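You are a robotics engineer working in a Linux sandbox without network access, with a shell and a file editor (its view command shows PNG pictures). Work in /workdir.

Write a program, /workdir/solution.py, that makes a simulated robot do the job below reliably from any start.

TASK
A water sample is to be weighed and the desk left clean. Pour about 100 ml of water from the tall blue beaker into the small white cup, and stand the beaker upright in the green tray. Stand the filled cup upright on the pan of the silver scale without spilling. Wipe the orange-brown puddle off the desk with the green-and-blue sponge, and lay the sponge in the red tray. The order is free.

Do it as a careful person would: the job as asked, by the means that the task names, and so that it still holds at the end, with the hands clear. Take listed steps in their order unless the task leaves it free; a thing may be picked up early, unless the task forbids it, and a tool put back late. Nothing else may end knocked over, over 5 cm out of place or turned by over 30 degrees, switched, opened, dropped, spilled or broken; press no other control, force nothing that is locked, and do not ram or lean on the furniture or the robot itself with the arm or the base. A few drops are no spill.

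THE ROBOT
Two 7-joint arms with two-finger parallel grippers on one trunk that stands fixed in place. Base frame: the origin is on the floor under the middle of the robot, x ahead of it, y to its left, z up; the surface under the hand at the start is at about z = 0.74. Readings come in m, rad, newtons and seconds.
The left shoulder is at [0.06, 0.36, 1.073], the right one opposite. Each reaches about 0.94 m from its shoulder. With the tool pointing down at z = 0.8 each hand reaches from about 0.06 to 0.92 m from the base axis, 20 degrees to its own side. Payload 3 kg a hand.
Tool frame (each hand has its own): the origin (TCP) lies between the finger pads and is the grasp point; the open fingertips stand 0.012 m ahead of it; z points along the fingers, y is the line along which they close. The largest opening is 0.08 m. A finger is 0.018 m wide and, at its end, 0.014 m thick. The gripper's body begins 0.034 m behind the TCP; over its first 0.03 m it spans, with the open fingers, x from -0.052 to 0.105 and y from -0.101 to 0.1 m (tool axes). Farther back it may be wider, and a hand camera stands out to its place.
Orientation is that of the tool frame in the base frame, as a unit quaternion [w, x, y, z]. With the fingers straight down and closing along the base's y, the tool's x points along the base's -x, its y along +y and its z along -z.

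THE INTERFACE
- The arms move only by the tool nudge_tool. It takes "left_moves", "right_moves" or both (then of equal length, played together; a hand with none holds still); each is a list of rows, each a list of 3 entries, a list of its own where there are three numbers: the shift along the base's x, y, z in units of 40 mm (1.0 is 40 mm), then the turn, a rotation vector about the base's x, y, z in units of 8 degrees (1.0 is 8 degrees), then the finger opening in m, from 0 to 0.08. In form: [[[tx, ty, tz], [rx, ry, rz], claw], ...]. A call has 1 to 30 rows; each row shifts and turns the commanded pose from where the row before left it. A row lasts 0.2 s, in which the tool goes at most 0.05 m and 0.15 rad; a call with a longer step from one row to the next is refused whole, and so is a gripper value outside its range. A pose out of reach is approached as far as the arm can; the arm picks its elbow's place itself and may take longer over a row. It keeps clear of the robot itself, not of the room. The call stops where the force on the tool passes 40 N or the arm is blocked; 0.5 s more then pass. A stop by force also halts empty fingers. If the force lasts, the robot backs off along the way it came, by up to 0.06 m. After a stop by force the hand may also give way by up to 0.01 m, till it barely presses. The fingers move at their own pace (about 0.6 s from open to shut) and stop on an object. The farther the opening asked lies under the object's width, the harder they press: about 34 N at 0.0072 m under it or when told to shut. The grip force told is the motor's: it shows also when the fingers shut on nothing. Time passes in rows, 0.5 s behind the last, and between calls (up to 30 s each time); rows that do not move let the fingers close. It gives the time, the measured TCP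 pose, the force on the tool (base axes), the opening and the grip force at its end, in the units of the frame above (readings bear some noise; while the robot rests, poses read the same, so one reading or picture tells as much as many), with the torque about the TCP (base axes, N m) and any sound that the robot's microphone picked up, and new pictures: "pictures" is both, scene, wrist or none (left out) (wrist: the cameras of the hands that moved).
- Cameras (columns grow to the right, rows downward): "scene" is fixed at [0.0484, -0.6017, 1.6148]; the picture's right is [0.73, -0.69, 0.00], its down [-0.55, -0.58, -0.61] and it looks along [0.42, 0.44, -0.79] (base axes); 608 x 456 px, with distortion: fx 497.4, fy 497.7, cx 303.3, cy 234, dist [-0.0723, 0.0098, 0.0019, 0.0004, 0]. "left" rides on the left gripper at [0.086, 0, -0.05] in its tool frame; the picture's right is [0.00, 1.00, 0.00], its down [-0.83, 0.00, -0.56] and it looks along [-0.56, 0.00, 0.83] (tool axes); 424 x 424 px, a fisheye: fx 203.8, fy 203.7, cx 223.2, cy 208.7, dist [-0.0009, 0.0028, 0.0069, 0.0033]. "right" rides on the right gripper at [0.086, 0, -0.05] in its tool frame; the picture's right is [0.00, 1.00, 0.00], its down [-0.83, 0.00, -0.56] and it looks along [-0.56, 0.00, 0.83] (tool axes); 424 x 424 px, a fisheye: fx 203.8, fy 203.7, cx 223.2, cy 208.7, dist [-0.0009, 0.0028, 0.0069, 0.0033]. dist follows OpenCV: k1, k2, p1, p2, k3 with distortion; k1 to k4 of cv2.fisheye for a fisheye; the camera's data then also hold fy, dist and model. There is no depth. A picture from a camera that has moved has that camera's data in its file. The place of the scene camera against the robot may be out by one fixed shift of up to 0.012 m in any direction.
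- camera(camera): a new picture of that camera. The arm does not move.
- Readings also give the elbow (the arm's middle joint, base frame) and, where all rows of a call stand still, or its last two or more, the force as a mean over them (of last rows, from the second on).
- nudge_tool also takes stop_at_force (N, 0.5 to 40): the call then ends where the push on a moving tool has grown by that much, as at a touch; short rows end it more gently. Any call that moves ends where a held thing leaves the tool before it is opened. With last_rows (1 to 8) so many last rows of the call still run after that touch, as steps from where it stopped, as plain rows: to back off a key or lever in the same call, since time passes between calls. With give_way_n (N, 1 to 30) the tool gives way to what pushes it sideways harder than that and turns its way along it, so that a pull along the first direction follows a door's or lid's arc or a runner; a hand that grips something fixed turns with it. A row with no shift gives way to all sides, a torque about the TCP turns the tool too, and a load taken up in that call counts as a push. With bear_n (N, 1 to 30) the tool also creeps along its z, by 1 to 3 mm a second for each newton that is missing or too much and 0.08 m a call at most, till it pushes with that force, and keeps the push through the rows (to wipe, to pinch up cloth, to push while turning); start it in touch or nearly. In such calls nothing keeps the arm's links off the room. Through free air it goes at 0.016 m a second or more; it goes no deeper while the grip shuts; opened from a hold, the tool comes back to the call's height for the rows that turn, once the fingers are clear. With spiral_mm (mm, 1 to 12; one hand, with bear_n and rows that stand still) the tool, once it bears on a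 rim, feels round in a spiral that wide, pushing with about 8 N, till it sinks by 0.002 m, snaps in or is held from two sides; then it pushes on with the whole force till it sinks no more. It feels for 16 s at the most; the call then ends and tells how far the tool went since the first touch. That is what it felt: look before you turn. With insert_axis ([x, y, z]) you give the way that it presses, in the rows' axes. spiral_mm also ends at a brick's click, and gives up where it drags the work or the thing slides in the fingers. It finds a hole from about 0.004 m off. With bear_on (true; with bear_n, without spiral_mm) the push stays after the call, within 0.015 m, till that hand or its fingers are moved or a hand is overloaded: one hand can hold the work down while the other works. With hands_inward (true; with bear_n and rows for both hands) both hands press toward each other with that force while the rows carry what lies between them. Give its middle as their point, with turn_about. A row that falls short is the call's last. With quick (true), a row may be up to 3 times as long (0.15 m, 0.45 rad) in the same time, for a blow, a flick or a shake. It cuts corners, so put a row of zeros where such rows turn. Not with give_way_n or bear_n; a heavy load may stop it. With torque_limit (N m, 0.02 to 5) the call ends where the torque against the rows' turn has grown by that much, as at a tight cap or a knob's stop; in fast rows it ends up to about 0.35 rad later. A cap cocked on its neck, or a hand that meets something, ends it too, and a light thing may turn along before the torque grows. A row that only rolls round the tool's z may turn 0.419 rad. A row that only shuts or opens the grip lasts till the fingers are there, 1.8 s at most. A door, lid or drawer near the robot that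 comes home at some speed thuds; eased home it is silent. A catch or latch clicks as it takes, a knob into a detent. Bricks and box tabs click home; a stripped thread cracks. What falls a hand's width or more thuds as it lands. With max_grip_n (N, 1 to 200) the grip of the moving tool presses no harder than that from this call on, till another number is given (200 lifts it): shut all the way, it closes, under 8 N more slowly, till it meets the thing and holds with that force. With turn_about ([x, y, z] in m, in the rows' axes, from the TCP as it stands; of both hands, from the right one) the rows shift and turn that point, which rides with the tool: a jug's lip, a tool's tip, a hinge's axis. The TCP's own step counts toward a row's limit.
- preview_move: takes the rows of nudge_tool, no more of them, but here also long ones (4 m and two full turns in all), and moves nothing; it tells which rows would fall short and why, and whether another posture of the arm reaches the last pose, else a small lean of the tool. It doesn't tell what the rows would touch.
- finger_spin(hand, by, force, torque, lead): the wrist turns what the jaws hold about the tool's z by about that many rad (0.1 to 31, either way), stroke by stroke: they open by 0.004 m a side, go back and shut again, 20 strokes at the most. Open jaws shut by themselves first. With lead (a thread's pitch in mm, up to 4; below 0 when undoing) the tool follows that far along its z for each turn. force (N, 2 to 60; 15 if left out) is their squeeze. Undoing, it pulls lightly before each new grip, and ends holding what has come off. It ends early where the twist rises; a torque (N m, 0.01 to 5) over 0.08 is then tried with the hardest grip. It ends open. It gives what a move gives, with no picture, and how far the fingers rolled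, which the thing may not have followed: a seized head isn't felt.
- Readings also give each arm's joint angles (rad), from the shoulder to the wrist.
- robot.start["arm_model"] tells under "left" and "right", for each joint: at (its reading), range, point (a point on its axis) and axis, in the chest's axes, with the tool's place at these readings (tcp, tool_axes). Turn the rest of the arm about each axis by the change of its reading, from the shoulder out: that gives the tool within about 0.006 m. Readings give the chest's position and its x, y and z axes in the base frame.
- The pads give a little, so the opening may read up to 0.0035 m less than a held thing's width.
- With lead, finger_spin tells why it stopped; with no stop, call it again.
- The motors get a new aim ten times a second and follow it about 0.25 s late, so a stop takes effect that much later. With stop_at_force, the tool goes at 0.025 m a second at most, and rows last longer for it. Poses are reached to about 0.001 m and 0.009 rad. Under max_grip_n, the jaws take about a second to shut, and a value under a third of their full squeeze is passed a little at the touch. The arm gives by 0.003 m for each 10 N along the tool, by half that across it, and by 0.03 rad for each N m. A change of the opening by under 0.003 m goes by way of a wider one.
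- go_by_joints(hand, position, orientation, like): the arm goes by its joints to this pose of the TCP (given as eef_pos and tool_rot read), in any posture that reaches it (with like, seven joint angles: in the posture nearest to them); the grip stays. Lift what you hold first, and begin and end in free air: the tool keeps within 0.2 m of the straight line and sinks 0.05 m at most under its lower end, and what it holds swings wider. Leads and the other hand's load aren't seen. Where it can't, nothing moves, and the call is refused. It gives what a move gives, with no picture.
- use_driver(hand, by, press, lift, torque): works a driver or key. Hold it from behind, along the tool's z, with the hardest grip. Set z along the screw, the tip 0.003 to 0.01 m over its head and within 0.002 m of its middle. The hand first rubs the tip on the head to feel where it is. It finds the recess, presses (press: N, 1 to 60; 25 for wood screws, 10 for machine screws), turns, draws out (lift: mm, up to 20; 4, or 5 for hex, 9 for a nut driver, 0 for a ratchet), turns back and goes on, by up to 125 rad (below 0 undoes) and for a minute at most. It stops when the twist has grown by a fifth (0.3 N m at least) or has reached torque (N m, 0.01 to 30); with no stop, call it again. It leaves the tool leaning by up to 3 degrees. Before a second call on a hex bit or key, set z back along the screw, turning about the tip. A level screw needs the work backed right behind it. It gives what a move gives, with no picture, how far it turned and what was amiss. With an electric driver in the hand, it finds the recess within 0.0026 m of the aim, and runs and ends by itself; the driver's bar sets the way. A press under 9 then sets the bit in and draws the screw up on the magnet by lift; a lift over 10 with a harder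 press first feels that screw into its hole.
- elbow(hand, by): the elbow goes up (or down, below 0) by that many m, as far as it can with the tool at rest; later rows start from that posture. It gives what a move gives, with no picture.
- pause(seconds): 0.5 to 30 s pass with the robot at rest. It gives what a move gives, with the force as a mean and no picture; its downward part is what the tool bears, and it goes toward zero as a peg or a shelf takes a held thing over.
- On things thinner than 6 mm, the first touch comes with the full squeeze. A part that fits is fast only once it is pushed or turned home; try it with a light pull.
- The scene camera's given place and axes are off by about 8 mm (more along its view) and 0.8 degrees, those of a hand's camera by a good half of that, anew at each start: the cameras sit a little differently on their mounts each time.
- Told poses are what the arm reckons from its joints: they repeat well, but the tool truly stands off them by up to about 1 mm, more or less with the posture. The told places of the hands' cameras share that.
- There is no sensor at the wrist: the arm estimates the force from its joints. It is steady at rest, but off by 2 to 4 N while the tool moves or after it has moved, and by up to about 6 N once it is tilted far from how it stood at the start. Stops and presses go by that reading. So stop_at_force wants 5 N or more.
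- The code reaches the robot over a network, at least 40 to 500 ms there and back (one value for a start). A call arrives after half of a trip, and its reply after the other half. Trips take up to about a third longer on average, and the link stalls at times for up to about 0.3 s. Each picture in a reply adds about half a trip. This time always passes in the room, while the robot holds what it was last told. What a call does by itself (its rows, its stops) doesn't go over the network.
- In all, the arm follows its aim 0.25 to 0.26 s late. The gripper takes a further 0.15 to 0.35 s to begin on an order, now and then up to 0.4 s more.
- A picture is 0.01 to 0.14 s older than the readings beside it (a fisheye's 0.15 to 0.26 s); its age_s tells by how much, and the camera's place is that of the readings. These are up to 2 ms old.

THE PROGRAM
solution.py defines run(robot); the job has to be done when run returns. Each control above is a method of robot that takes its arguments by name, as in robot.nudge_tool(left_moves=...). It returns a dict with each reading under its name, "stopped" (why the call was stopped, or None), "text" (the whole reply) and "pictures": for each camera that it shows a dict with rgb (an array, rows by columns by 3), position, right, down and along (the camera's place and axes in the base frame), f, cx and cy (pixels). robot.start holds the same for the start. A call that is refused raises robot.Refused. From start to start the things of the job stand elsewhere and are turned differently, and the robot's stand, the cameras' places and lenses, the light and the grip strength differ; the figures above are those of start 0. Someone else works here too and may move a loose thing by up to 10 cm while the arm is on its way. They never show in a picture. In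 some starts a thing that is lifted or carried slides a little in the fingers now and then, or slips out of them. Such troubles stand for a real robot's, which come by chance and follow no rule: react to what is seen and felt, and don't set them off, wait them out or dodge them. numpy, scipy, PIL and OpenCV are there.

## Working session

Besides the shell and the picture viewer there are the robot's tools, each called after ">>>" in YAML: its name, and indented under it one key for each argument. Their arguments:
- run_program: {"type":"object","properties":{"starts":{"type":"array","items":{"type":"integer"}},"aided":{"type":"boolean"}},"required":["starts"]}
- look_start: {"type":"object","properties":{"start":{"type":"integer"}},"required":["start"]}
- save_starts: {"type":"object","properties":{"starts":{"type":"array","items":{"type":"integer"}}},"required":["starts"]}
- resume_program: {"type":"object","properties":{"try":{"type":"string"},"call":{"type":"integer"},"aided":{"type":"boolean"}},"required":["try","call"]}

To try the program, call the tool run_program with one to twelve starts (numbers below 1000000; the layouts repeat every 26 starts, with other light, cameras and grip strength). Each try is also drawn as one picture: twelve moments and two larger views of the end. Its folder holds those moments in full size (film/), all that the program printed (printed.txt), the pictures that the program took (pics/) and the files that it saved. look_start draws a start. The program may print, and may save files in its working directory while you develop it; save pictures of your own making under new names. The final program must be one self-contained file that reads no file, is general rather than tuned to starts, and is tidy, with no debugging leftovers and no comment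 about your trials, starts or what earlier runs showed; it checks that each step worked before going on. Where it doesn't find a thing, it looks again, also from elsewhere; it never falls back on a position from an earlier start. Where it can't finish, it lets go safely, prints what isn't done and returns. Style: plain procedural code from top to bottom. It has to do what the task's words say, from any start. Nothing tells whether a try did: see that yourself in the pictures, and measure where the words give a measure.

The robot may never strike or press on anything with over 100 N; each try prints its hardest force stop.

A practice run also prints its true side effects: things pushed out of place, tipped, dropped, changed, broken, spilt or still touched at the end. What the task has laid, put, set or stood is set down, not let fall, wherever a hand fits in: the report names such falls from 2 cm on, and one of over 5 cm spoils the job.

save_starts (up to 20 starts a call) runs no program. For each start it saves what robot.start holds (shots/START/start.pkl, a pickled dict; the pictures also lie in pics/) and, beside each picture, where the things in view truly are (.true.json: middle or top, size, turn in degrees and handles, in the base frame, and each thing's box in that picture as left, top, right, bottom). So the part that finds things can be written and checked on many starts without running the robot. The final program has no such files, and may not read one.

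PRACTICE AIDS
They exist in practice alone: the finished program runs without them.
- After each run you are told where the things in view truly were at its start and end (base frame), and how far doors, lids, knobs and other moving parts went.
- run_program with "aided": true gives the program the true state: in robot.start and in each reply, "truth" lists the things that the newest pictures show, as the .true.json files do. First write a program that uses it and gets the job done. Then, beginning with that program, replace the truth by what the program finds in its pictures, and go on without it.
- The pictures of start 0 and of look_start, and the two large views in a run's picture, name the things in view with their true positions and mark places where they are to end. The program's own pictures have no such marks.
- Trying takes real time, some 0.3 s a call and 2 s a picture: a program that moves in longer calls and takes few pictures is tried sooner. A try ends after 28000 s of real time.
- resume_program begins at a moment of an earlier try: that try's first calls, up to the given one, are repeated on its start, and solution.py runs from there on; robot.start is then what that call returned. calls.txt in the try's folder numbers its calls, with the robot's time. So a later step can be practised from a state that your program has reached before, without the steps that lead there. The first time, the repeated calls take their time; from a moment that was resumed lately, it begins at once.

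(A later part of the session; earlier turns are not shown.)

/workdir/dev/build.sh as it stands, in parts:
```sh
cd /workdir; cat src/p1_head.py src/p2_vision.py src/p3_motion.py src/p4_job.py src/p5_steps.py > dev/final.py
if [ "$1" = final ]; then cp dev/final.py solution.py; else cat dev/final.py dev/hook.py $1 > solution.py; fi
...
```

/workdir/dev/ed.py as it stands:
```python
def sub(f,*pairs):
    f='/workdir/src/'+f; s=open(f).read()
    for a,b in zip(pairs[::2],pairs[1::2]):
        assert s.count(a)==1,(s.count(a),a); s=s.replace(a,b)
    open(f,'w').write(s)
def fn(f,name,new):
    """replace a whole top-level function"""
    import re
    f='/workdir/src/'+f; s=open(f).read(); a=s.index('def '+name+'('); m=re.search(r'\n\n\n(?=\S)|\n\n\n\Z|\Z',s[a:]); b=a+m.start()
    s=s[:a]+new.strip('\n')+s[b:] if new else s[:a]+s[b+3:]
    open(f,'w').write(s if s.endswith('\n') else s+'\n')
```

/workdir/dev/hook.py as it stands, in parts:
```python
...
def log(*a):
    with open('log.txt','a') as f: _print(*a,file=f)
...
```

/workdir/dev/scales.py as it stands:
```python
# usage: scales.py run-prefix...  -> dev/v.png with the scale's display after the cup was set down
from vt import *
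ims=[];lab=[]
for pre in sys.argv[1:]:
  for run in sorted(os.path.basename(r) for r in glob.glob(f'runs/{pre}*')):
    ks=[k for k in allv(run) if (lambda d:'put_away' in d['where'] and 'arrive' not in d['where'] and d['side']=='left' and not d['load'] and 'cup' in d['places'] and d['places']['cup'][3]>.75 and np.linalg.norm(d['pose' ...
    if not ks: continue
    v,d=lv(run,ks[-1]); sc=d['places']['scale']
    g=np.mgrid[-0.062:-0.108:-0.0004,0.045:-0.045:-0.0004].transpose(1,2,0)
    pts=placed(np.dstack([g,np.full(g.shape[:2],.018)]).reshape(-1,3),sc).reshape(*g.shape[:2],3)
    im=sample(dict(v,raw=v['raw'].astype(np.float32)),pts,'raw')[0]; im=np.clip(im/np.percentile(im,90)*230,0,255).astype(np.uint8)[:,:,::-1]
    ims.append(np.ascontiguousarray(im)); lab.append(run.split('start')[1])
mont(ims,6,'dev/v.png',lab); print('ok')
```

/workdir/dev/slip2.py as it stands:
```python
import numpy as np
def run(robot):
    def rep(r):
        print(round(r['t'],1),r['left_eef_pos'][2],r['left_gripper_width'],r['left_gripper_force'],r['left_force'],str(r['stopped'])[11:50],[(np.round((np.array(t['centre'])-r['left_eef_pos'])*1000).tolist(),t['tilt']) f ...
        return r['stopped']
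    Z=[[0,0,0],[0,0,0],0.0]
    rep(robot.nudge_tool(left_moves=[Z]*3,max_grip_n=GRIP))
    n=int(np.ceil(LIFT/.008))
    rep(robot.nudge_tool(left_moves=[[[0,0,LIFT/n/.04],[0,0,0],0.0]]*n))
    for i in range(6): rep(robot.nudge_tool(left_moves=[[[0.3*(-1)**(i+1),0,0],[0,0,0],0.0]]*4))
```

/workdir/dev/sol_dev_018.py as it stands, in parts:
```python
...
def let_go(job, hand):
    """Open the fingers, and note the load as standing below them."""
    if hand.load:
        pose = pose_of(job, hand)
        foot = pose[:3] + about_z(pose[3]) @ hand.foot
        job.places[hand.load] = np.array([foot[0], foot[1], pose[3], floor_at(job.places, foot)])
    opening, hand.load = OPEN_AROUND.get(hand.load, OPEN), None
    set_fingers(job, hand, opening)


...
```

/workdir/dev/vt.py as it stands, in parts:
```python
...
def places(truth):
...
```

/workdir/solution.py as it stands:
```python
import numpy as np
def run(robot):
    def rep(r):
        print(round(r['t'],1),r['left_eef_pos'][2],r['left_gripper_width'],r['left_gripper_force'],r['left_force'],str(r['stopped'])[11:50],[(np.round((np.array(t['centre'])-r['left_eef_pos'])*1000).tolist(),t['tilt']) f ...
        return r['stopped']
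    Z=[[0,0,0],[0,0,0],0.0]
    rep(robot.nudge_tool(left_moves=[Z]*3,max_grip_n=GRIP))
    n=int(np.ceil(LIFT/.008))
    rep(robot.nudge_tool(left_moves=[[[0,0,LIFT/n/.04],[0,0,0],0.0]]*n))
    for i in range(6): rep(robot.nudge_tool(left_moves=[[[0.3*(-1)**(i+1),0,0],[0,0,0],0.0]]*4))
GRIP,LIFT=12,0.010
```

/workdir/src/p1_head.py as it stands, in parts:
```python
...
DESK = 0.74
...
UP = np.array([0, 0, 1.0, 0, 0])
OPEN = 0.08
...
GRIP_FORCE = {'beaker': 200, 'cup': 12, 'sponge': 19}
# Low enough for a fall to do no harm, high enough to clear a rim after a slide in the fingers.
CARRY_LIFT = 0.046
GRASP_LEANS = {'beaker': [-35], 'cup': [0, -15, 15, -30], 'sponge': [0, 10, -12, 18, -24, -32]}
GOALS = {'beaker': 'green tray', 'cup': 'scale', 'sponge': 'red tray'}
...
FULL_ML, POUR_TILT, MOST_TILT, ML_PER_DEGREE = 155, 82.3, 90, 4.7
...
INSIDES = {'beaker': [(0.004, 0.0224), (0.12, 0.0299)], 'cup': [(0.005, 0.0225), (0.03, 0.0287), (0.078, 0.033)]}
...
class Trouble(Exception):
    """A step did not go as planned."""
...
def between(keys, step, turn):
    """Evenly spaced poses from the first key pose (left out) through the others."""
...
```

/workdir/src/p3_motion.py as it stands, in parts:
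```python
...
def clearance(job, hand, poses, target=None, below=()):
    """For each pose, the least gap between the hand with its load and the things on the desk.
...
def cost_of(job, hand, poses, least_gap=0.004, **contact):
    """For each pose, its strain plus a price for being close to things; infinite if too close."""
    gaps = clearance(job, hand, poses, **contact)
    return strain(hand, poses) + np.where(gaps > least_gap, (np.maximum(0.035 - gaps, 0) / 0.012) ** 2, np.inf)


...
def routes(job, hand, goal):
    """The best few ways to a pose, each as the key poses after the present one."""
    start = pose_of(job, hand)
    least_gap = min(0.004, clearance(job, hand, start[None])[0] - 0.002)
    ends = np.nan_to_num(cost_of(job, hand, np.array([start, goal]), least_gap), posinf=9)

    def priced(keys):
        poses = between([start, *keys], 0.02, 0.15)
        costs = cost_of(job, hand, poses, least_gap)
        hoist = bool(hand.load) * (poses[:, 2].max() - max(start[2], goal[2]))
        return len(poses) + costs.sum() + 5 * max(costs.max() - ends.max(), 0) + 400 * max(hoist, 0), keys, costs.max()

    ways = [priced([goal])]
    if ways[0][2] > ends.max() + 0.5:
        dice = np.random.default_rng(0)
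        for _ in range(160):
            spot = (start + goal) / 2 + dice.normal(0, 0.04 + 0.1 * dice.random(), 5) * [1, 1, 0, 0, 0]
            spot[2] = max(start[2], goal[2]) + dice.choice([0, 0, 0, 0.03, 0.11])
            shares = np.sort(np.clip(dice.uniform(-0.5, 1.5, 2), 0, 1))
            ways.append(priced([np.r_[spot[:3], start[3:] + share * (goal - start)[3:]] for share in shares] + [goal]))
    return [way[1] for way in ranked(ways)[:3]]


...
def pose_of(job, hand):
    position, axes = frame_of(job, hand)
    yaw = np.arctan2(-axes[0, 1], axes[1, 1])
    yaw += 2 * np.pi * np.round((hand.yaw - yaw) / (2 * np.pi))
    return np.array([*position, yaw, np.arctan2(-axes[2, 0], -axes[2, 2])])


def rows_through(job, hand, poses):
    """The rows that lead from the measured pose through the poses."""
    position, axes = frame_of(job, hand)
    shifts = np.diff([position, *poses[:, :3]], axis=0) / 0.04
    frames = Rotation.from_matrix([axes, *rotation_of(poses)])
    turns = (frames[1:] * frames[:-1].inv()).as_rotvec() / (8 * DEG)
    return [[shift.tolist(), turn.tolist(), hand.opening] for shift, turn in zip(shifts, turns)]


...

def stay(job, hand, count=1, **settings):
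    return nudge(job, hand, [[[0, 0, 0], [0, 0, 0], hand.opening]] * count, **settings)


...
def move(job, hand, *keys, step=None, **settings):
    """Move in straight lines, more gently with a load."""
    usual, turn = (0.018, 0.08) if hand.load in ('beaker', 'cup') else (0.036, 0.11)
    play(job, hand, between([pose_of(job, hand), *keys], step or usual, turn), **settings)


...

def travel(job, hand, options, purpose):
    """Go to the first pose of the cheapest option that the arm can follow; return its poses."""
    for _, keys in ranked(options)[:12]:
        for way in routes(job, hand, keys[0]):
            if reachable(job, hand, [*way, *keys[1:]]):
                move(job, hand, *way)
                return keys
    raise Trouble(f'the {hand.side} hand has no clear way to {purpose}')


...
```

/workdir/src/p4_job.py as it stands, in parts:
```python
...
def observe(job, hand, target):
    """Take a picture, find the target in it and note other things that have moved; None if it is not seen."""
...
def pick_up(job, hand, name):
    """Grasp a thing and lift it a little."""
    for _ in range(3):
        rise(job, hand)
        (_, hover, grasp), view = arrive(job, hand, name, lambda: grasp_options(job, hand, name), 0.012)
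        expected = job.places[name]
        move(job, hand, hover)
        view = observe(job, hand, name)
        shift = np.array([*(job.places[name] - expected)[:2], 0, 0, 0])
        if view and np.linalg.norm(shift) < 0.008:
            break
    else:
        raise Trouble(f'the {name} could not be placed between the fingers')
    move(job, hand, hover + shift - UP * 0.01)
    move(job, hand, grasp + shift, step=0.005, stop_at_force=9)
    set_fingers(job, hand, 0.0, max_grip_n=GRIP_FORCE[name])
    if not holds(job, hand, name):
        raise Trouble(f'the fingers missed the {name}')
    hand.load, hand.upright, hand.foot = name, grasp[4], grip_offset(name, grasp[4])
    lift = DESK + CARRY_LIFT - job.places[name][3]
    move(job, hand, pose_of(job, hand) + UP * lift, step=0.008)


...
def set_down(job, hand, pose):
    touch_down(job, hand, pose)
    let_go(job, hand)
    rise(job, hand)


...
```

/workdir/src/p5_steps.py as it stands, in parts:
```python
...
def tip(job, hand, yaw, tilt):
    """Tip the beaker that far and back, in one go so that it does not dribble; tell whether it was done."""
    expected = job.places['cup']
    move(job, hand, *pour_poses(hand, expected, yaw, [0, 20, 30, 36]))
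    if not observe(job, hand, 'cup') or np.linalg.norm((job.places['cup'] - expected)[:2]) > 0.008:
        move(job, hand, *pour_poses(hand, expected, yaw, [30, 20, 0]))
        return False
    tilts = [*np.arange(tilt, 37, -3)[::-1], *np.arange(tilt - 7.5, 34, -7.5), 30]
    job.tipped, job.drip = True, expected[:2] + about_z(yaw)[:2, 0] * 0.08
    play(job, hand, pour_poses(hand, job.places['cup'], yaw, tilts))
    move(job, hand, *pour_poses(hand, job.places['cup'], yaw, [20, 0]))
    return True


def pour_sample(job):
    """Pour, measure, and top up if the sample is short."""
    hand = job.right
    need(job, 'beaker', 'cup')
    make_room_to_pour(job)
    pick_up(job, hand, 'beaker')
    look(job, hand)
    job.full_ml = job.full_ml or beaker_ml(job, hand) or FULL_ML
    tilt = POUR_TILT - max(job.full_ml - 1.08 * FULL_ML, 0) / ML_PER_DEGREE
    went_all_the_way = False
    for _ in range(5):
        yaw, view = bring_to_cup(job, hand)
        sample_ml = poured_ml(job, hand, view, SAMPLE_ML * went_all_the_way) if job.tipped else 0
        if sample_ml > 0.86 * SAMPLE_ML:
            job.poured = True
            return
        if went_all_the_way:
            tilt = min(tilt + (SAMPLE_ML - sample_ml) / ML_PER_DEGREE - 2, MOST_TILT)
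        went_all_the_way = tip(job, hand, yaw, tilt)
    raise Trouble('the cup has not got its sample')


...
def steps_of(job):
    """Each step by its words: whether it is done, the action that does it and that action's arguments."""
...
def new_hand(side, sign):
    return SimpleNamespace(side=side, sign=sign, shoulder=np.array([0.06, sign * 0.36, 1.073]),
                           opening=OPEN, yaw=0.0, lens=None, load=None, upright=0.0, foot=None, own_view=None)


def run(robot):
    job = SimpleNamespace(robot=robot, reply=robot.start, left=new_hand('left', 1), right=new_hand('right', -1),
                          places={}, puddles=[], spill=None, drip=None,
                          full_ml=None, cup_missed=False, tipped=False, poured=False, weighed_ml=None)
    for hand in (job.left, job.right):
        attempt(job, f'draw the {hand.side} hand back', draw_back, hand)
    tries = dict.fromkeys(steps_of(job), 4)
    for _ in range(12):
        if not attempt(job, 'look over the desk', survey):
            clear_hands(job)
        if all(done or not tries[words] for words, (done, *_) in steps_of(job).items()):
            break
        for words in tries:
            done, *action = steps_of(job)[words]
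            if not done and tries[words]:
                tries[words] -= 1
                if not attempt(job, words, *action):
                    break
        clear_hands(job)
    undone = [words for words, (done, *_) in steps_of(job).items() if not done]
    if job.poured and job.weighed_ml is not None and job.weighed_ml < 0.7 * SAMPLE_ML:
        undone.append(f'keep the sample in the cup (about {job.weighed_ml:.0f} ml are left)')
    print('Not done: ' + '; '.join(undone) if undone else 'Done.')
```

>>> resume_program:
  try: "036_start81"
  call: 72
  aided: true

```text
start 81: the program ran to its end; ended at 141 s after 8 calls; force stops 0; side effects: white cup is still touched; sponge was laid on the spill, not wiped over it; picture: runs/038_start81/film.png
truly, at the start (base frame, m): blue beaker middle [0.503, -0.004, 0.8], turned 160.0 degrees; small white cup middle [0.469, 0.141, 0.779], turned -158.0 degrees; green pass tray middle [0.397, -0.304, 0.752], turned 50.0 degrees; kitchen scale pan top [0.568, 0.308, 0.758], turned -90.0 degrees; sponge middle [0.367, 0.268, 0.756]; red rework tray middle [0.65, 0.078, 0.752], turned 90.0 degrees; small monitor middle [0.659, -0.266, 0.932], turned 90.0 degrees; kitchen scale middle [0.55, 0.308, 0.749], turned -90.0 degrees; guide rail middle [0.778, -0.061, 0.751], turned 98.0 degrees; kitchen scale tare button middle [0.464, 0.253, 0.759], slid to -0.0 (shut 0.0, open 0.002); wire spool middle [0.798, 0.084, 0.755], turned 90.0 degrees
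truly, at the end (base frame, m): blue beaker middle [0.399, -0.303, 0.804], turned 159.0 degrees; small white cup middle [0.469, 0.143, 0.825], turned -158.0 degrees; green pass tray middle [0.397, -0.304, 0.752], turned 50.0 degrees; kitchen scale pan top [0.568, 0.308, 0.758], turned -90.0 degrees; sponge middle [0.367, 0.268, 0.756]; red rework tray middle [0.65, 0.078, 0.752], turned 90.0 degrees; kitchen scale tare button middle [0.464, 0.253, 0.759], slid to -0.0 (shut 0.0, open 0.002); kitchen scale middle [0.55, 0.308, 0.749], turned -90.0 degrees; wire spool middle [0.798, 0.084, 0.755], turned 90.0 degrees; guide rail middle [0.778, -0.061, 0.751], turned 98.0 degrees; small monitor middle [0.659, -0.266, 0.932], turned 90.0 degrees
truly, parts that move: kitchen scale tare button slides from 0 (shut) to 2 (open) mm: -0 at the start, -0 to -0 on the way, -0 at the end
129.4 0.7942 0.0687 10.7 [-0.4, -0.9, -1.3]  [([-0.0, 0.0, -15.0], 0)]
131.4 0.8403 0.0687 10.2 [-1.8, 0.0, -1.6]  [([0.0, -1.0, -15.0], 0)]
133.0 0.8403 0.0687 10.5 [-0.3, -1.1, -3.0]  [([0.0, 0.0, -15.0], 0)]
134.7 0.8404 0.0687 10.1 [-0.8, 0.6, -2.6]  [([0.0, -0.0, -15.0], 0)]
136.2 0.8399 0.0687 10.4 [-0.2, -1.1, -0.8]  [([0.0, 0.0, -15.0], 0)]
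137.9 0.8406 0.0687 10.0 [-0.8, 0.0, -2.8]  [([-0.0, 0.0, -15.0], 0)]
139.5 0.8401 0.0687 10.4 [-0.2, 1.1, -2.5]  [([0.0, -1.0, -15.0], 0)]
141.1 0.8406 0.0687 10.5 [-0.5, -0.2, -0.9]  [([-0.0, 0.0, -16.0], 0)]
```

```bash
cd /workdir; (cat dev/slip2.py; echo "GRIP,LIFT=12,0.010") > solution.py
```

```text
(no output)
```

>>> resume_program:
  try: "036_start81"
  call: 72
  aided: true

```text
start 81: the program ran to its end; ended at 141 s after 8 calls; force stops 0; side effects: white cup is still touched; sponge was laid on the spill, not wiped over it; picture: runs/039_start81/film.png
truly, at the start (base frame, m): blue beaker middle [0.503, -0.004, 0.8], turned 160.0 degrees; small white cup middle [0.469, 0.141, 0.779], turned -158.0 degrees; green pass tray middle [0.397, -0.304, 0.752], turned 50.0 degrees; kitchen scale pan top [0.568, 0.308, 0.758], turned -90.0 degrees; sponge middle [0.367, 0.268, 0.756]; red rework tray middle [0.65, 0.078, 0.752], turned 90.0 degrees; small monitor middle [0.659, -0.266, 0.932], turned 90.0 degrees; kitchen scale middle [0.55, 0.308, 0.749], turned -90.0 degrees; guide rail middle [0.778, -0.061, 0.751], turned 98.0 degrees; kitchen scale tare button middle [0.464, 0.253, 0.759], slid to -0.0 (shut 0.0, open 0.002); wire spool middle [0.798, 0.084, 0.755], turned 90.0 degrees
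truly, at the end (base frame, m): blue beaker middle [0.399, -0.303, 0.804], turned 159.0 degrees; small white cup middle [0.469, 0.142, 0.789], turned -158.0 degrees; green pass tray middle [0.397, -0.304, 0.752], turned 50.0 degrees; kitchen scale pan top [0.568, 0.308, 0.758], turned -90.0 degrees; sponge middle [0.367, 0.268, 0.756]; red rework tray middle [0.65, 0.078, 0.752], turned 90.0 degrees; kitchen scale tare button middle [0.464, 0.253, 0.759], slid to -0.0 (shut 0.0, open 0.002); kitchen scale middle [0.55, 0.308, 0.749], turned -90.0 degrees; wire spool middle [0.798, 0.084, 0.755], turned 90.0 degrees; guide rail middle [0.778, -0.061, 0.751], turned 98.0 degrees; small monitor middle [0.659, -0.266, 0.932], turned 90.0 degrees
truly, parts that move: kitchen scale tare button slides from 0 (shut) to 2 (open) mm: -0 at the start, -0 to -0 on the way, -0 at the end
129.4 0.7942 0.0687 10.7 [-0.4, -0.9, -1.3]  [([-0.0, 0.0, -15.0], 0)]
130.8 0.8039 0.0687 10.2 [0.0, -0.9, -2.5]  [([-0.0, -1.0, -15.0], 0)]
132.3 0.8041 0.0687 10.5 [-0.1, 0.5, -2.3]  [([0.0, 0.0, -15.0], 0)]
133.9 0.8046 0.0687 10.1 [-0.2, -0.3, -1.8]  [([0.0, -0.0, -15.0], 0)]
135.6 0.8039 0.0687 10.4 [0.0, -1.4, -2.1]  [([0.0, 0.0, -15.0], 0)]
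137.2 0.8042 0.0687 10.0 [-1.4, -1.1, -1.3]  [([-1.0, -0.0, -15.0], 0)]
138.9 0.8038 0.0687 10.4 [-0.1, 1.0, -2.1]  [([0.0, -1.0, -15.0], 0)]
140.5 0.8042 0.0687 10.5 [-0.8, -0.5, -2.2]  [([0.0, -0.0, -15.0], 0)]
```

```bash
cd /workdir/src; cat > /tmp/e.py <<'E'
from ed import *
sub('p1_head.py','''# Low enough for a fall to do no harm, high enough to clear a rim after a slide in the fingers.
CARRY_LIFT = 0.046
''','''# The height of a load over the bare desk, and where it crosses a rim.
SKIM_LIFT, CARRY_LIFT = 0.01, 0.046
''')
sub('p3_motion.py','''    start = pose_of(job, hand)
    least_gap''','''    start = raised(job, hand)
    least_gap''',
'''def rows_through(''','''def raised(job, hand):
    """The present pose, with a load at least high enough to cross a rim."""
    pose = pose_of(job, hand)
    return pose + UP * max(DESK + CARRY_LIFT - hand.foot[2] - pose[2], 0) if hand.load else pose


def rows_through(''',
'''def stay(''','''def has_slid(job, hand):
    """Whether a vessel has sunk in the fingers, which its taper then holds farther apart."""
    return hand.load in INSIDES and job.reply[hand.side + '_gripper_width'] > hand.first_width + 0.0006


def stay(''',
"if hand.load in ('beaker', 'cup') else","if hand.load in INSIDES else",
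'''def travel(job''','''def carry(job, hand, way):
    """Take a load along a way. A vessel stays low while it can, and is stood down if it slides in the fingers."""
    name, start = hand.load, raised(job, hand)
    high = np.array([start, *between([start, *way], 0.018, 0.08)])
    low = high + np.outer(DESK + SKIM_LIFT - hand.foot[2] - high[:, 2], UP)
    clear = np.argmin([*np.isfinite(cost_of(job, hand, low, 0.02)), False])
    rising = clear - 1 if clear > 3 and name in INSIDES else 0
    for leg in [low[:rising + 1], [high[rising]]] if rising else [[start]]:
        move(job, hand, *leg)
        if has_slid(job, hand) and clearance(job, hand, low[rising][None])[0] > 0.002:
            set_down(job, hand, low[rising] - UP * SKIM_LIFT)
            raise Trouble(f'the {name} slid in the {hand.side} hand')
    if rising + 1 < len(high):
        move(job, hand, *(high[rising + 1:] if name in INSIDES else way))


def travel(job''',
'''                move(job, hand, *way)
                return keys''','''                if hand.load:
                    carry(job, hand, way)
                else:
                    move(job, hand, *way)
                return keys''')
sub('p4_job.py','''    lift = DESK + CARRY_LIFT - job.places[name][3]
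    move(job, hand, pose_of(job, hand) + UP * lift, step=0.008)
''','''    hand.first_width = job.reply[hand.side + '_gripper_width']
    move(job, hand, pose_of(job, hand) + UP * SKIM_LIFT, step=0.005)
''')
sub('p5_steps.py',"/ ML_PER_DEGREE - 2, MOST","/ ML_PER_DEGREE - 1, MOST",
'''    if not observe(job, hand, 'cup') or np.linalg.norm((job.places['cup'] - expected)[:2]) > 0.008:
''','''    seen = observe(job, hand, 'cup')
    if not seen or np.linalg.norm((job.places['cup'] - expected)[:2]) > 0.008 or has_slid(job, hand):
''',
"                           opening=OPEN, yaw=0.0, lens=None, load=None, upright=0.0, foot=None, own_view=None)",
"                           opening=OPEN, yaw=0.0, lens=None,\n                           load=None, upright=0.0, foot=None, first_width=None, own_view=None)",
"tries = dict.fromkeys(steps_of(job), 4)\n    for _ in range(12):","tries = dict.fromkeys(steps_of(job), 6)\n    for _ in range(18):")
E
PYTHONPATH=../dev:$PYTHONPATH python /tmp/e.py; cd ..; cat >> dev/hook.py <<'E'
_hs=has_slid
def has_slid(job,hand):
    if hand.load in INSIDES: log(f"    dw {hand.load} {(job.reply[hand.side+'_gripper_width']-hand.first_width)*1000:.1f} lift {(pose_of(job,hand)[2]+hand.foot[2]-DESK)*1000:.0f}",np.round(pose_of(job,hand)[:2],2))
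    return _hs(job,hand)
E
sh dev/build.sh
```

```text
1254 solution.py
```

>>> run_program:
  starts: [81,53,64,72,82,83,84,85,86,87,88,89]
  aided: true

```text
start 81: the program ran to its end; ended at 252 s after 148 calls; force stops 0; side effects: none; picture: runs/040_start81/film.png
truly, at the start (base frame, m): blue beaker middle [0.503, -0.004, 0.8], turned 160.0 degrees; small white cup middle [0.469, 0.141, 0.779], turned -158.0 degrees; green pass tray middle [0.397, -0.304, 0.752], turned 50.0 degrees; kitchen scale pan top [0.568, 0.308, 0.758], turned -90.0 degrees; sponge middle [0.367, 0.268, 0.756]; red rework tray middle [0.65, 0.078, 0.752], turned 90.0 degrees; small monitor middle [0.659, -0.266, 0.932], turned 90.0 degrees; kitchen scale middle [0.55, 0.308, 0.749], turned -90.0 degrees; guide rail middle [0.778, -0.061, 0.751], turned 98.0 degrees; kitchen scale tare button middle [0.464, 0.253, 0.759], slid to -0.0 (shut 0.0, open 0.002); wire spool middle [0.798, 0.084, 0.755], turned 90.0 degrees
truly, at the end (base frame, m): blue beaker middle [0.397, -0.304, 0.804], turned 171.0 degrees; small white cup middle [0.565, 0.309, 0.797], turned -150.0 degrees; green pass tray middle [0.397, -0.304, 0.752], turned 50.0 degrees; kitchen scale pan top [0.568, 0.308, 0.758], turned -90.0 degrees; sponge middle [0.651, 0.113, 0.76]; red rework tray middle [0.65, 0.078, 0.752], turned 90.0 degrees; small monitor middle [0.659, -0.266, 0.932], turned 90.0 degrees; kitchen scale tare button middle [0.464, 0.253, 0.759], slid to -0.0 (shut 0.0, open 0.002); kitchen scale middle [0.55, 0.308, 0.749], turned -90.0 degrees
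truly, parts that move: kitchen scale tare button slides from 0 (shut) to 2 (open) mm: -0 at the start, -0 to -0 on the way, -0 at the end
Done.

start 53: the program ran to its end; ended at 270 s after 150 calls; force stops 0; side effects: none; picture: runs/040_start53/film.png
truly, at the start (base frame, m): blue beaker middle [0.628, -0.303, 0.8], turned -153.0 degrees; small white cup middle [0.601, 0.031, 0.779], turned 36.0 degrees; green pass tray middle [0.401, -0.47, 0.752], turned -93.0 degrees; kitchen scale pan top [0.67, 0.22, 0.758], turned -90.0 degrees; sponge middle [0.426, 0.243, 0.756]; red rework tray middle [0.752, -0.01, 0.752], turned 90.0 degrees; small monitor middle [0.761, -0.354, 0.932], turned 90.0 degrees; kitchen scale tare button middle [0.566, 0.165, 0.759], slid to -0.0 (shut 0.0, open 0.002); kitchen scale middle [0.652, 0.22, 0.749], turned -90.0 degrees
truly, at the end (base frame, m): blue beaker middle [0.401, -0.468, 0.804], turned 139.0 degrees; small white cup middle [0.669, 0.22, 0.797], turned 39.0 degrees; green pass tray middle [0.401, -0.47, 0.752], turned -93.0 degrees; kitchen scale pan top [0.67, 0.22, 0.758], turned -90.0 degrees; sponge middle [0.752, 0.021, 0.76]; red rework tray middle [0.752, -0.01, 0.752], turned 90.0 degrees
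truly, parts that move: kitchen scale tare button slides from 0 (shut) to 2 (open) mm: -0 at the start, -0 to -0 on the way, -0 at the end
Done.

start 64: the program ran to its end; ended at 246 s after 151 calls; force stops 0; side effects: none; picture: runs/040_start64/film.png
truly, at the start (base frame, m): blue beaker middle [0.663, -0.148, 0.8], turned -168.0 degrees; small white cup middle [0.55, 0.177, 0.779], turned 166.0 degrees; green pass tray middle [0.387, -0.455, 0.752], turned 125.0 degrees; kitchen scale pan top [0.759, 0.22, 0.758], turned -90.0 degrees; sponge middle [0.398, 0.237, 0.756]; red rework tray middle [0.841, -0.01, 0.752], turned 90.0 degrees; kitchen scale tare button middle [0.655, 0.165, 0.759], slid to -0.0 (shut 0.0, open 0.002); small monitor middle [0.85, -0.354, 0.932], turned 90.0 degrees; kitchen scale middle [0.741, 0.22, 0.749], turned -90.0 degrees
truly, at the end (base frame, m): blue beaker middle [0.386, -0.452, 0.804], turned -151.0 degrees; small white cup middle [0.76, 0.22, 0.797], turned 160.0 degrees; green pass tray middle [0.387, -0.455, 0.752], turned 125.0 degrees; kitchen scale pan top [0.759, 0.22, 0.758], turned -90.0 degrees; sponge middle [0.838, 0.025, 0.76]; red rework tray middle [0.841, -0.01, 0.752], turned 90.0 degrees
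truly, parts that move: kitchen scale tare button slides from 0 (shut) to 2 (open) mm: -0 at the start, -0 to -0 on the way, -0 at the end
Done.

start 72: the program ran to its end; ended at 334 s after 193 calls; force stops 0; side effects: none; picture: runs/040_start72/film.png
truly, at the start (base frame, m): blue beaker middle [0.688, -0.143, 0.8], turned 113.0 degrees; small white cup middle [0.469, -0.104, 0.779], turned -100.0 degrees; green pass tray middle [0.459, -0.42, 0.752], turned 113.0 degrees; kitchen scale pan top [0.755, 0.22, 0.758], turned -90.0 degrees; sponge middle [0.452, 0.136, 0.756]; red rework tray middle [0.77, 0.005, 0.752], turned -3.0 degrees; kitchen scale tare button middle [0.651, 0.165, 0.759], slid to -0.0 (shut 0.0, open 0.002); kitchen scale middle [0.737, 0.22, 0.749], turned -90.0 degrees; small monitor middle [0.846, -0.354, 0.932], turned 90.0 degrees
truly, at the end (base frame, m): blue beaker middle [0.458, -0.419, 0.804], turned 100.0 degrees; small white cup middle [0.752, 0.221, 0.797], turned -97.0 degrees; green pass tray middle [0.459, -0.42, 0.752], turned 113.0 degrees; kitchen scale pan top [0.755, 0.22, 0.758], turned -90.0 degrees; sponge middle [0.741, 0.007, 0.76]; red rework tray middle [0.77, 0.005, 0.752], turned -4.0 degrees
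truly, parts that move: kitchen scale tare button slides from 0 (shut) to 2 (open) mm: -0 at the start, -0 to -0 on the way, -0 at the end
Trying to stand the cup on the scale: the cup slid in the left hand
Done.

start 82: the program ran to its end; ended at 298 s after 157 calls; force stops 0; side effects: none; picture: runs/040_start82/film.png
truly, at the start (base frame, m): blue beaker middle [0.401, -0.18, 0.8], turned -75.0 degrees; small white cup middle [0.543, -0.088, 0.779], turned -107.0 degrees; green pass tray middle [0.539, -0.41, 0.752], turned 145.0 degrees; kitchen scale pan top [0.663, 0.17, 0.758], turned -90.0 degrees; sponge middle [0.421, 0.078, 0.756]; red rework tray middle [0.745, -0.06, 0.752], turned 90.0 degrees; small monitor middle [0.755, -0.404, 0.932], turned 90.0 degrees; kitchen scale tare button middle [0.559, 0.115, 0.759], slid to -0.0 (shut 0.0, open 0.002); kitchen scale middle [0.645, 0.17, 0.749], turned -90.0 degrees
truly, at the end (base frame, m): blue beaker middle [0.54, -0.41, 0.804], turned 55.0 degrees; small white cup middle [0.662, 0.171, 0.797], turned -111.0 degrees; green pass tray middle [0.539, -0.41, 0.752], turned 145.0 degrees; kitchen scale pan top [0.663, 0.17, 0.758], turned -90.0 degrees; sponge middle [0.746, -0.03, 0.76]; red rework tray middle [0.745, -0.06, 0.752], turned 90.0 degrees; small monitor middle [0.755, -0.404, 0.932], turned 90.0 degrees
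truly, parts that move: kitchen scale tare button slides from 0 (shut) to 2 (open) mm: -0 at the start, -0 to -0 on the way, -0 at the end
Done.

start 83: the program ran to its end; ended at 248 s after 159 calls; force stops 0; side effects: none; picture: runs/040_start83/film.png
truly, at the start (base frame, m): blue beaker middle [0.575, -0.23, 0.8], turned 37.0 degrees; small white cup middle [0.398, -0.139, 0.779], turned 81.0 degrees; green pass tray middle [0.402, -0.331, 0.752], turned -168.0 degrees; kitchen scale pan top [0.619, 0.22, 0.758], turned -90.0 degrees; sponge middle [0.52, 0.001, 0.756]; red rework tray middle [0.701, -0.01, 0.752], turned 90.0 degrees; small monitor middle [0.711, -0.354, 0.932], turned 90.0 degrees; kitchen scale middle [0.601, 0.22, 0.749], turned -90.0 degrees; kitchen scale tare button middle [0.515, 0.165, 0.759], slid to -0.0 (shut 0.0, open 0.002); wire spool middle [0.85, -0.004, 0.755], turned 90.0 degrees
truly, at the end (base frame, m): blue beaker middle [0.404, -0.33, 0.804], turned -18.0 degrees; small white cup middle [0.619, 0.221, 0.797], turned 78.0 degrees; green pass tray middle [0.402, -0.331, 0.752], turned -168.0 degrees; kitchen scale pan top [0.619, 0.22, 0.758], turned -90.0 degrees; sponge middle [0.7, 0.021, 0.76]; red rework tray middle [0.701, -0.01, 0.752], turned 90.0 degrees; small monitor middle [0.711, -0.354, 0.932], turned 90.0 degrees
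truly, parts that move: kitchen scale tare button slides from 0 (shut) to 2 (open) mm: -0 at the start, -0 to -0 on the way, -0 at the end
Done.

start 84: the program ran to its end; ended at 242 s after 149 calls; force stops 0; side effects: none; picture: runs/040_start84/film.png
truly, at the start (base frame, m): blue beaker middle [0.552, -0.158, 0.8], turned -148.0 degrees; small white cup middle [0.394, -0.198, 0.779], turned -38.0 degrees; green pass tray middle [0.418, -0.402, 0.752], turned 139.0 degrees; kitchen scale pan top [0.607, 0.22, 0.758], turned -90.0 degrees; sponge middle [0.403, 0.271, 0.756]; red rework tray middle [0.689, -0.01, 0.752], turned 90.0 degrees; small monitor middle [0.698, -0.354, 0.932], turned 90.0 degrees; kitchen scale tare button middle [0.503, 0.165, 0.759], slid to -0.0 (shut 0.0, open 0.002); kitchen scale middle [0.589, 0.22, 0.749], turned -90.0 degrees
truly, at the end (base frame, m): blue beaker middle [0.419, -0.402, 0.804], turned -177.0 degrees; small white cup middle [0.605, 0.221, 0.797], turned -39.0 degrees; green pass tray middle [0.418, -0.402, 0.752], turned 139.0 degrees; kitchen scale pan top [0.607, 0.22, 0.758], turned -90.0 degrees; sponge middle [0.69, 0.002, 0.76]; red rework tray middle [0.689, -0.01, 0.752], turned 90.0 degrees; small monitor middle [0.698, -0.354, 0.932], turned 90.0 degrees
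truly, parts that move: kitchen scale tare button slides from 0 (shut) to 2 (open) mm: -0 at the start, -0 to -0 on the way, -0 at the end
Done.

start 85: the program ran to its end; ended at 257 s after 163 calls; force stops 0; side effects: none; picture: runs/040_start85/film.png
truly, at the start (base frame, m): blue beaker middle [0.533, -0.207, 0.8], turned 178.0 degrees; small white cup middle [0.526, -0.06, 0.779], turned 52.0 degrees; green pass tray middle [0.376, -0.559, 0.752], turned -149.0 degrees; kitchen scale pan top [0.632, 0.17, 0.758], turned -90.0 degrees; sponge middle [0.376, 0.084, 0.756]; red rework tray middle [0.714, -0.06, 0.752], turned 90.0 degrees; kitchen scale tare button middle [0.528, 0.115, 0.759], slid to -0.0 (shut 0.0, open 0.002); kitchen scale middle [0.614, 0.17, 0.749], turned -90.0 degrees; small monitor middle [0.723, -0.404, 0.932], turned 90.0 degrees
truly, at the end (base frame, m): blue beaker middle [0.38, -0.561, 0.804], turned 172.0 degrees; small white cup middle [0.63, 0.169, 0.797], turned 46.0 degrees; green pass tray middle [0.376, -0.559, 0.752], turned -149.0 degrees; kitchen scale pan top [0.632, 0.17, 0.758], turned -90.0 degrees; sponge middle [0.713, -0.027, 0.76]; red rework tray middle [0.714, -0.059, 0.752], turned 90.0 degrees; small monitor middle [0.723, -0.404, 0.932], turned 90.0 degrees
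truly, parts that move: kitchen scale tare button slides from 0 (shut) to 2 (open) mm: -0 at the start, -0 to -0 on the way, -0 at the end
Done.

start 86: the program ran to its end; ended at 237 s after 148 calls; force stops 0; side effects: none; picture: runs/040_start86/film.png
truly, at the start (base frame, m): blue beaker middle [0.521, -0.137, 0.8], turned 154.0 degrees; small white cup middle [0.556, 0.076, 0.779], turned -180.0 degrees; green pass tray middle [0.358, -0.249, 0.752], turned -110.0 degrees; kitchen scale pan top [0.612, 0.22, 0.758], turned -90.0 degrees; sponge middle [0.306, 0.167, 0.756]; red rework tray middle [0.694, -0.01, 0.752], turned 90.0 degrees; small monitor middle [0.703, -0.354, 0.932], turned 90.0 degrees; kitchen scale middle [0.594, 0.22, 0.749], turned -90.0 degrees; kitchen scale tare button middle [0.508, 0.165, 0.759], slid to -0.0 (shut 0.0, open 0.002)
truly, at the end (base frame, m): blue beaker middle [0.358, -0.248, 0.804], turned 179.0 degrees; small white cup middle [0.612, 0.219, 0.797], turned -179.0 degrees; green pass tray middle [0.358, -0.249, 0.752], turned -111.0 degrees; kitchen scale pan top [0.612, 0.22, 0.758], turned -90.0 degrees; sponge middle [0.696, 0.024, 0.76]; red rework tray middle [0.694, -0.01, 0.752], turned 90.0 degrees; small monitor middle [0.703, -0.354, 0.932], turned 90.0 degrees
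truly, parts that move: kitchen scale tare button slides from 0 (shut) to 2 (open) mm: -0 at the start, -0 to -0 on the way, -0 at the end
Done.

start 87: the program ran to its end; ended at 443 s after 246 calls; force stops 0; side effects: none; picture: runs/040_start87/film.png
truly, at the start (base frame, m): blue beaker middle [0.491, -0.245, 0.8], turned -8.0 degrees; small white cup middle [0.49, -0.121, 0.779], turned -81.0 degrees; green pass tray middle [0.403, -0.407, 0.752], turned -159.0 degrees; kitchen scale pan top [0.568, 0.208, 0.758], turned -90.0 degrees; sponge middle [0.367, 0.127, 0.756]; red rework tray middle [0.776, 0.162, 0.752], turned 92.0 degrees; kitchen scale tare button middle [0.464, 0.153, 0.759], slid to -0.0 (shut 0.0, open 0.002); small monitor middle [0.659, -0.366, 0.932], turned 90.0 degrees; kitchen scale middle [0.55, 0.208, 0.749], turned -90.0 degrees
truly, at the end (base frame, m): blue beaker middle [0.402, -0.414, 0.804], turned -11.0 degrees; small white cup middle [0.567, 0.211, 0.797], turned -86.0 degrees; green pass tray middle [0.403, -0.407, 0.752], turned -159.0 degrees; kitchen scale pan top [0.568, 0.208, 0.758], turned -90.0 degrees; sponge middle [0.776, 0.194, 0.76]; red rework tray middle [0.776, 0.162, 0.752], turned 92.0 degrees; small monitor middle [0.659, -0.366, 0.932], turned 90.0 degrees
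truly, parts that move: kitchen scale tare button slides from 0 (shut) to 2 (open) mm: -0 at the start, -0 to -0 on the way, -0 at the end
Trying to stand the cup on the scale: the cup slid in the left hand
Trying to stand the cup on the scale: the cup slid in the left hand
Done.

start 88: the program ran to its end; ended at 226 s after 150 calls; force stops 0; side effects: none; picture: runs/040_start88/film.png
truly, at the start (base frame, m): blue beaker middle [0.558, -0.372, 0.8], turned -62.0 degrees; small white cup middle [0.594, -0.203, 0.779], turned 116.0 degrees; green pass tray middle [0.364, -0.431, 0.752], turned 74.0 degrees; kitchen scale pan top [0.652, 0.22, 0.758], turned -90.0 degrees; sponge middle [0.485, -0.053, 0.756]; red rework tray middle [0.703, 0.03, 0.752], turned -177.0 degrees; small monitor middle [0.744, -0.354, 0.932], turned 90.0 degrees; kitchen scale tare button middle [0.548, 0.165, 0.759], slid to -0.0 (shut 0.0, open 0.002); kitchen scale middle [0.634, 0.22, 0.749], turned -90.0 degrees
truly, at the end (base frame, m): blue beaker middle [0.366, -0.431, 0.804], turned -121.0 degrees; small white cup middle [0.649, 0.223, 0.797], turned 119.0 degrees; green pass tray middle [0.364, -0.431, 0.752], turned 74.0 degrees; kitchen scale pan top [0.652, 0.22, 0.758], turned -90.0 degrees; sponge middle [0.69, 0.029, 0.76]; red rework tray middle [0.703, 0.03, 0.752], turned -177.0 degrees; small monitor middle [0.744, -0.354, 0.932], turned 90.0 degrees
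truly, parts that move: kitchen scale tare button slides from 0 (shut) to 2 (open) mm: -0 at the start, -0 to -0 on the way, -0 at the end
Done.

start 89: the program ran to its end; ended at 241 s after 150 calls; force stops 0; side effects: none; picture: runs/040_start89/film.png
truly, at the start (base frame, m): blue beaker middle [0.474, -0.005, 0.8], turned -71.0 degrees; small white cup middle [0.476, -0.108, 0.779], turned -26.0 degrees; green pass tray middle [0.32, -0.498, 0.752], turned -22.0 degrees; kitchen scale pan top [0.568, 0.208, 0.758], turned -90.0 degrees; sponge middle [0.355, 0.154, 0.756]; red rework tray middle [0.643, 0.026, 0.752], turned -3.0 degrees; small monitor middle [0.659, -0.366, 0.932], turned 90.0 degrees; kitchen scale middle [0.55, 0.208, 0.749], turned -90.0 degrees; kitchen scale tare button middle [0.464, 0.153, 0.759], slid to -0.0 (shut 0.0, open 0.002); wire spool middle [0.798, -0.016, 0.755], turned 90.0 degrees
truly, at the end (base frame, m): blue beaker middle [0.32, -0.5, 0.804], turned -93.0 degrees; small white cup middle [0.566, 0.207, 0.797], turned -25.0 degrees; green pass tray middle [0.32, -0.498, 0.752], turned -22.0 degrees; kitchen scale pan top [0.568, 0.208, 0.758], turned -90.0 degrees; sponge middle [0.611, 0.028, 0.76]; red rework tray middle [0.643, 0.026, 0.752], turned -3.0 degrees; small monitor middle [0.659, -0.366, 0.932], turned 90.0 degrees
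truly, parts that move: kitchen scale tare button slides from 0 (shut) to 2 (open) mm: -0 at the start, -0 to -0 on the way, -0 at the end
Done.
```

```bash
cd /workdir; export PYTHONPATH=dev:$PYTHONPATH; for r in runs/040_*; do echo ${r##*start} $(grep " dw " $r/log.txt | awk '{printf "%s%s@%s ", substr($2,1,1),$3,$5}'); done; grep -H "SLID cup\|SLID beaker\|!! T\|NOT SEEN\|unreach\|wet.*(\|moved {'" runs/040_*/log.txt | sed 's/runs.040_start//;s/.log.txt//' | cut -c1-190; python dev/scales.py 040
```

```text
53 b0.0@10 b-0.2@46 b-0.2@28 b-0.5@47 b-0.5@46 c0.0@9 c0.0@46
64 b0.0@9 b0.0@46 b0.0@27 b-1.2@46 b-1.2@47 c0.0@46
72 b0.0@10 b0.0@46 b0.0@25 b-0.3@46 b-0.3@11 b-0.3@46 c1.5@10 c0.0@45
81 b0.0@10 b0.0@45 b0.0@26 b-0.3@46 b-0.3@10 b-0.3@46 c0.0@46
82 b0.0@10 b0.0@46 b0.0@28 b0.0@46 b0.0@11 b0.0@45 c0.0@10 c0.0@45
83 b0.0@10 b0.0@46 b0.0@25 b-0.3@47 b-0.3@9 b-0.3@59 c0.0@9 c0.0@45
84 b0.0@11 b0.0@45 b0.0@26 b-0.3@46 b-0.3@10 b-0.3@70 c0.0@11 c0.0@45
85 b0.0@10 b0.0@46 b0.0@27 b0.0@47 b0.0@10 b0.0@46 c0.0@10 c0.0@45
86 b0.0@10 b0.0@46 b0.0@28 b-0.3@46 b-0.3@46 c0.0@47
87 b0.3@9 b0.3@47 b0.3@25 b0.3@47 b0.0@10 b0.0@46 c1.9@11 c1.9@46 c-0.7@45
88 b-0.3@10 b-0.3@46 b-0.3@27 b-0.5@46 b-0.5@10 b-0.5@46 c0.0@9 c0.0@60
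89 b0.0@10 b0.0@46 b0.0@26 b-0.5@46 b-0.5@10 b-0.5@46 c0.0@11 c0.0@46
64:  t73 SLID beaker pour_sample>tip>tip [-20.    1.2  38. ] tilt 29 top -836 lean 30 w 0.0632
72:!! Trying to stand the cup on the scale: the cup slid in the left hand
81:  t90 SLID beaker stow>put_away>arrive>travel>carry>move [-19.    1.   38.9] tilt 2 top -844 lean 0 w 0.0629
82:  t166 v19 wet drops [(12, [0.498, -0.016])]
83:  t138 v19 wet drops [(8, [0.364, -0.071])]
85:  t141 v19 wet drops [(13, [0.479, 0.018])]
85:  t206 v23 stow>put_away>arrive red tray SEEN err [-0.5  0.7] pose [0.714, -0.034, 0.808, -121.334, -0.1] moved {'red tray': [-0.0, 7.0]}
87:  t82 SLID beaker pour_sample>tip>tip [-25.5  -1.1  46.7] tilt 26 top -835 lean 30 w 0.0643
87:  t112 v14 stow>put_away beaker SEEN err [ 0.7 -0.3] pose [0.403, -0.406, 0.91, 67.105, -35.183] moved {'beaker': [-1.0, -7.0]}
87:  t138 SLID cup stow>put_away>arrive>travel>carry>move [ 3.8 -1.8 26. ] tilt 2 top -780 lean 0 w 0.0694
87:!! Trying to stand the cup on the scale: the cup slid in the left hand
87:  t212 SLID cup stow>put_away>arrive>travel>carry>move [ 2.5  1.4 46.3] tilt 4 top -795 lean 0 w 0.071
87:!! Trying to stand the cup on the scale: the cup slid in the left hand
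87:  t311 v35 wet drops [(8, [0.468, -0.048])]
ok
```

View /workdir/dev/v.png

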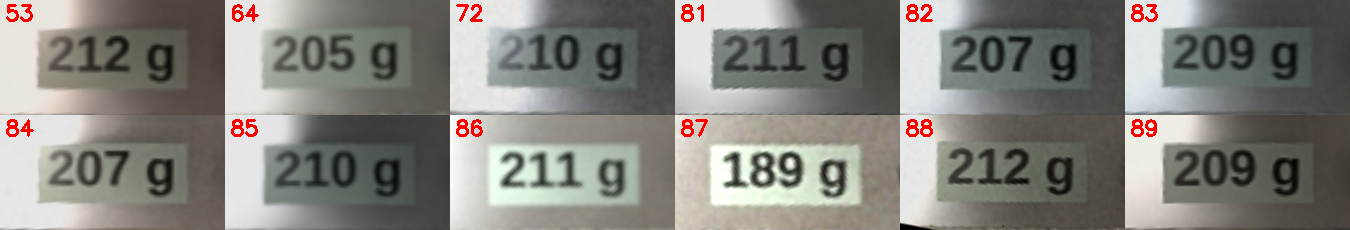

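```bash
cd /workdir; cut -c1-170 runs/040_start87/log.txt | sed -n '4,62p' | grep -v "survey"
```

```text
  t60 HOLD beaker pour_sample>pick_up>move [-29.7  -0.7  45.3] tilt 0 top -800 lean 0 w 0.0662
    inhand v9 [  -2.3   -0.5 -113.9] err [-0.2 -0.5  0.1]
    ML v9 beaker 155
    dw beaker 0.3 lift 9 [ 0.46 -0.02]
    dw beaker 0.3 lift 47 [ 0.47 -0.02]
    inhand v10 [  -2.5   -0.3 -113.7] err [-0.3 -1.1 -0.7]
  t71 v10 pour_sample>bring_to_cup>arrive cup SEEN err [-0.6 -0.6] pose [0.465, -0.02, 0.9, 104.236, -34.759] moved {}
    TIP 104 82.3
    inhand v11 [  -2.    -0.3 -114.4] err [ 0.2  0.4 -0.8]
  t76 v11 pour_sample>tip>tip cup SEEN err [0.3 0.2] pose [0.477, -0.076, 0.88, 104.129, 0.804] moved {}
    dw beaker 0.3 lift 25 [ 0.48 -0.08]
  t82 SLID beaker pour_sample>tip>tip [-25.5  -1.1  46.7] tilt 26 top -835 lean 30 w 0.0643
    dw beaker 0.3 lift 47 [ 0.46 -0.02]
    inhand v12 [-2.400e+00 -1.000e-01 -1.152e+02] err [-1.4  2.6 -1.9]
  t88 v12 pour_sample>bring_to_cup>arrive cup SEEN err [-0.4 -0.5] pose [0.465, -0.02, 0.9, 104.203, -34.98] moved {}
    ML v12 cup 81
    ML v12 beaker 63
    dw beaker 0.0 lift 10 [ 0.38 -0.29]
    dw beaker 0.0 lift 46 [ 0.38 -0.29]
    inhand v13 [  -1.6   -0.7 -116.1] err [ 1.5  3.9 -2.1]
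  t101 v13 stow>put_away>arrive green tray SEEN err [ 0.6 -0.3] pose [0.402, -0.405, 0.901, 66.524, -35.01] moved {}
  t107 stow>put_away>set_down>touch_down {'stop_at_force': 5} stop=stopped in row 16 (right hand) z=0.8594 F=[-0.6, -1.1, 0.3] w=0.064 
  t112 v14 stow>put_away beaker SEEN err [ 0.7 -0.3] pose [0.403, -0.406, 0.91, 67.105, -35.183] moved {'beaker': [-1.0, -7.0]}
  t123 v15 stow>pick_up>arrive cup SEEN err [2.4 0.1] pose [0.49, -0.121, 0.899, -3.208, -0.115] moved {}
  t126 v16 stow>pick_up cup SEEN err [2.8 0. ] pose [0.493, -0.12, 0.846, -3.208, -0.115] moved {}
  t134 HOLD cup stow>pick_up>move [ 3.  -0.9 16.4] tilt 0 top -789 lean 0 w 0.0675
  t138 SLID cup stow>put_away>arrive>travel>carry>move [ 3.8 -1.8 26. ] tilt 2 top -780 lean 0 w 0.0694
    dw cup 1.9 lift 11 [0.54 0.07]
  t141 stow>put_away>arrive>travel>carry>set_down>touch_down {'stop_at_force': 5} stop=stopped in row 2 (left hand):  z=0.8056 F=[-1.4, 1.5, 0.2] w=0.0691 
  t142 stow>put_away>arrive>travel>carry>set_down>touch_down {'stop_at_force': 7} stop=stopped in row 3 (left hand):  z=0.8055 F=[-0.8, 2.0, 2.0] w=0.0691 
  t144 stow>put_away>arrive>travel>carry>set_down>touch_down {'stop_at_force': 9} stop=stopped in row 3 (left hand):  z=0.8045 F=[0.5, 0.9, -1.0] w=0.0688 
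!! Trying to stand the cup on the scale: the cup slid in the left hand
  t198 v23 stow>pick_up>arrive cup SEEN err [ 1.3 -0.1] pose [0.532, 0.068, 0.9, -61.849, 0.216] moved {}
  t200 v24 stow>pick_up cup SEEN err [ 2.1 -0.9] pose [0.533, 0.068, 0.847, -61.849, -0.197] moved {}
  t209 HOLD cup stow>pick_up>move [ 1.6 -1.8 16. ] tilt 0 top -789 lean 0 w 0.0691
  t212 SLID cup stow>put_away>arrive>travel>carry>move [ 2.5  1.4 46.3] tilt 4 top -795 lean 0 w 0.071
    dw cup 1.9 lift 46 [0.53 0.07]
  t215 stow>put_away>arrive>travel>carry>set_down>touch_down {'stop_at_force': 5} stop=stopped in row 7 (left hand):  z=0.8265 F=[-1.1, 0.4, -0.6] w=0.071 
  t217 stow>put_away>arrive>travel>carry>set_down>touch_down {'stop_at_force': 7} stop=stopped in row 3 (left hand):  z=0.8259 F=[-1.0, 0.6, -1.1] w=0.071 
  t218 stow>put_away>arrive>travel>carry>set_down>touch_down {'stop_at_force': 9} stop=stopped in row 4 (left hand):  z=0.8244 F=[-0.2, 1.0, -1.2] w=0.071 
!! Trying to stand the cup on the scale: the cup slid in the left hand
  t272 v31 stow>pick_up>arrive cup SEEN err [ 1.7 -0.7] pose [0.535, 0.071, 0.9, -61.181, 0.412] moved {}
  t275 v32 stow>pick_up cup SEEN err [ 2.4 -1.5] pose [0.535, 0.069, 0.846, -61.692, -0.138] moved {}
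  t283 HOLD cup stow>pick_up>move [ 1.  -1.5 16.2] tilt 0 top -789 lean 0 w 0.0685
    dw cup -0.7 lift 45 [0.54 0.07]
  t289 v33 stow>put_away>arrive scale SEEN err [1.  0.6] pose [0.567, 0.207, 0.841, -61.849, 0.059] moved {}
  t294 stow>put_away>set_down>touch_down {'stop_at_force': 5} stop=stopped in row 12 (left hand): z=0.8132 F=[0.1, 0.6, -0.8] w=0.0678 
  t299 v34 stow>put_away cup SEEN err [-0.7  0.2] pose [0.569, 0.208, 0.909, -61.849, 0.059] moved {}
    ML v34 cup 78
  t311 v35 wet drops [(8, [0.468, -0.048])]
  t316 v36 wipe_desk>pick_up>arrive sponge SEEN err [-0.3  0.1] pose [0.366, 0.127, 0.9, -39.153, -0.038] moved {}
  t320 v37 wipe_desk>pick_up sponge SEEN err [-0.5  0.5] pose [0.367, 0.127, 0.8, -39.153, -0.038] moved {}
  t328 HOLD sponge wipe_desk>pick_up>move [ 0.4 -0.6  7.4] tilt None top 17 lean 0 w 0.0227
  t338 wipe_desk>wipe>touch_down {'stop_at_force': 5} stop=stopped in row 19 (left hand): z=0.7614 F=[-0.3, 1.0, 2.2] w=0.0227 
  t342 wipe_desk>wipe>move {'bear_n': 6} stop=None z=0.7601 F=[-2.0, -2.2, 5.3] w=0.023 
  t345 wipe_desk>wipe>move {'bear_n': 6} stop=None z=0.7597 F=[2.7, 3.0, 6.5] w=0.0227 
  t348 wipe_desk>wipe>move {'bear_n': 6} stop=None z=0.7594 F=[-5.2, -1.0, 7.1] w=0.023 
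```

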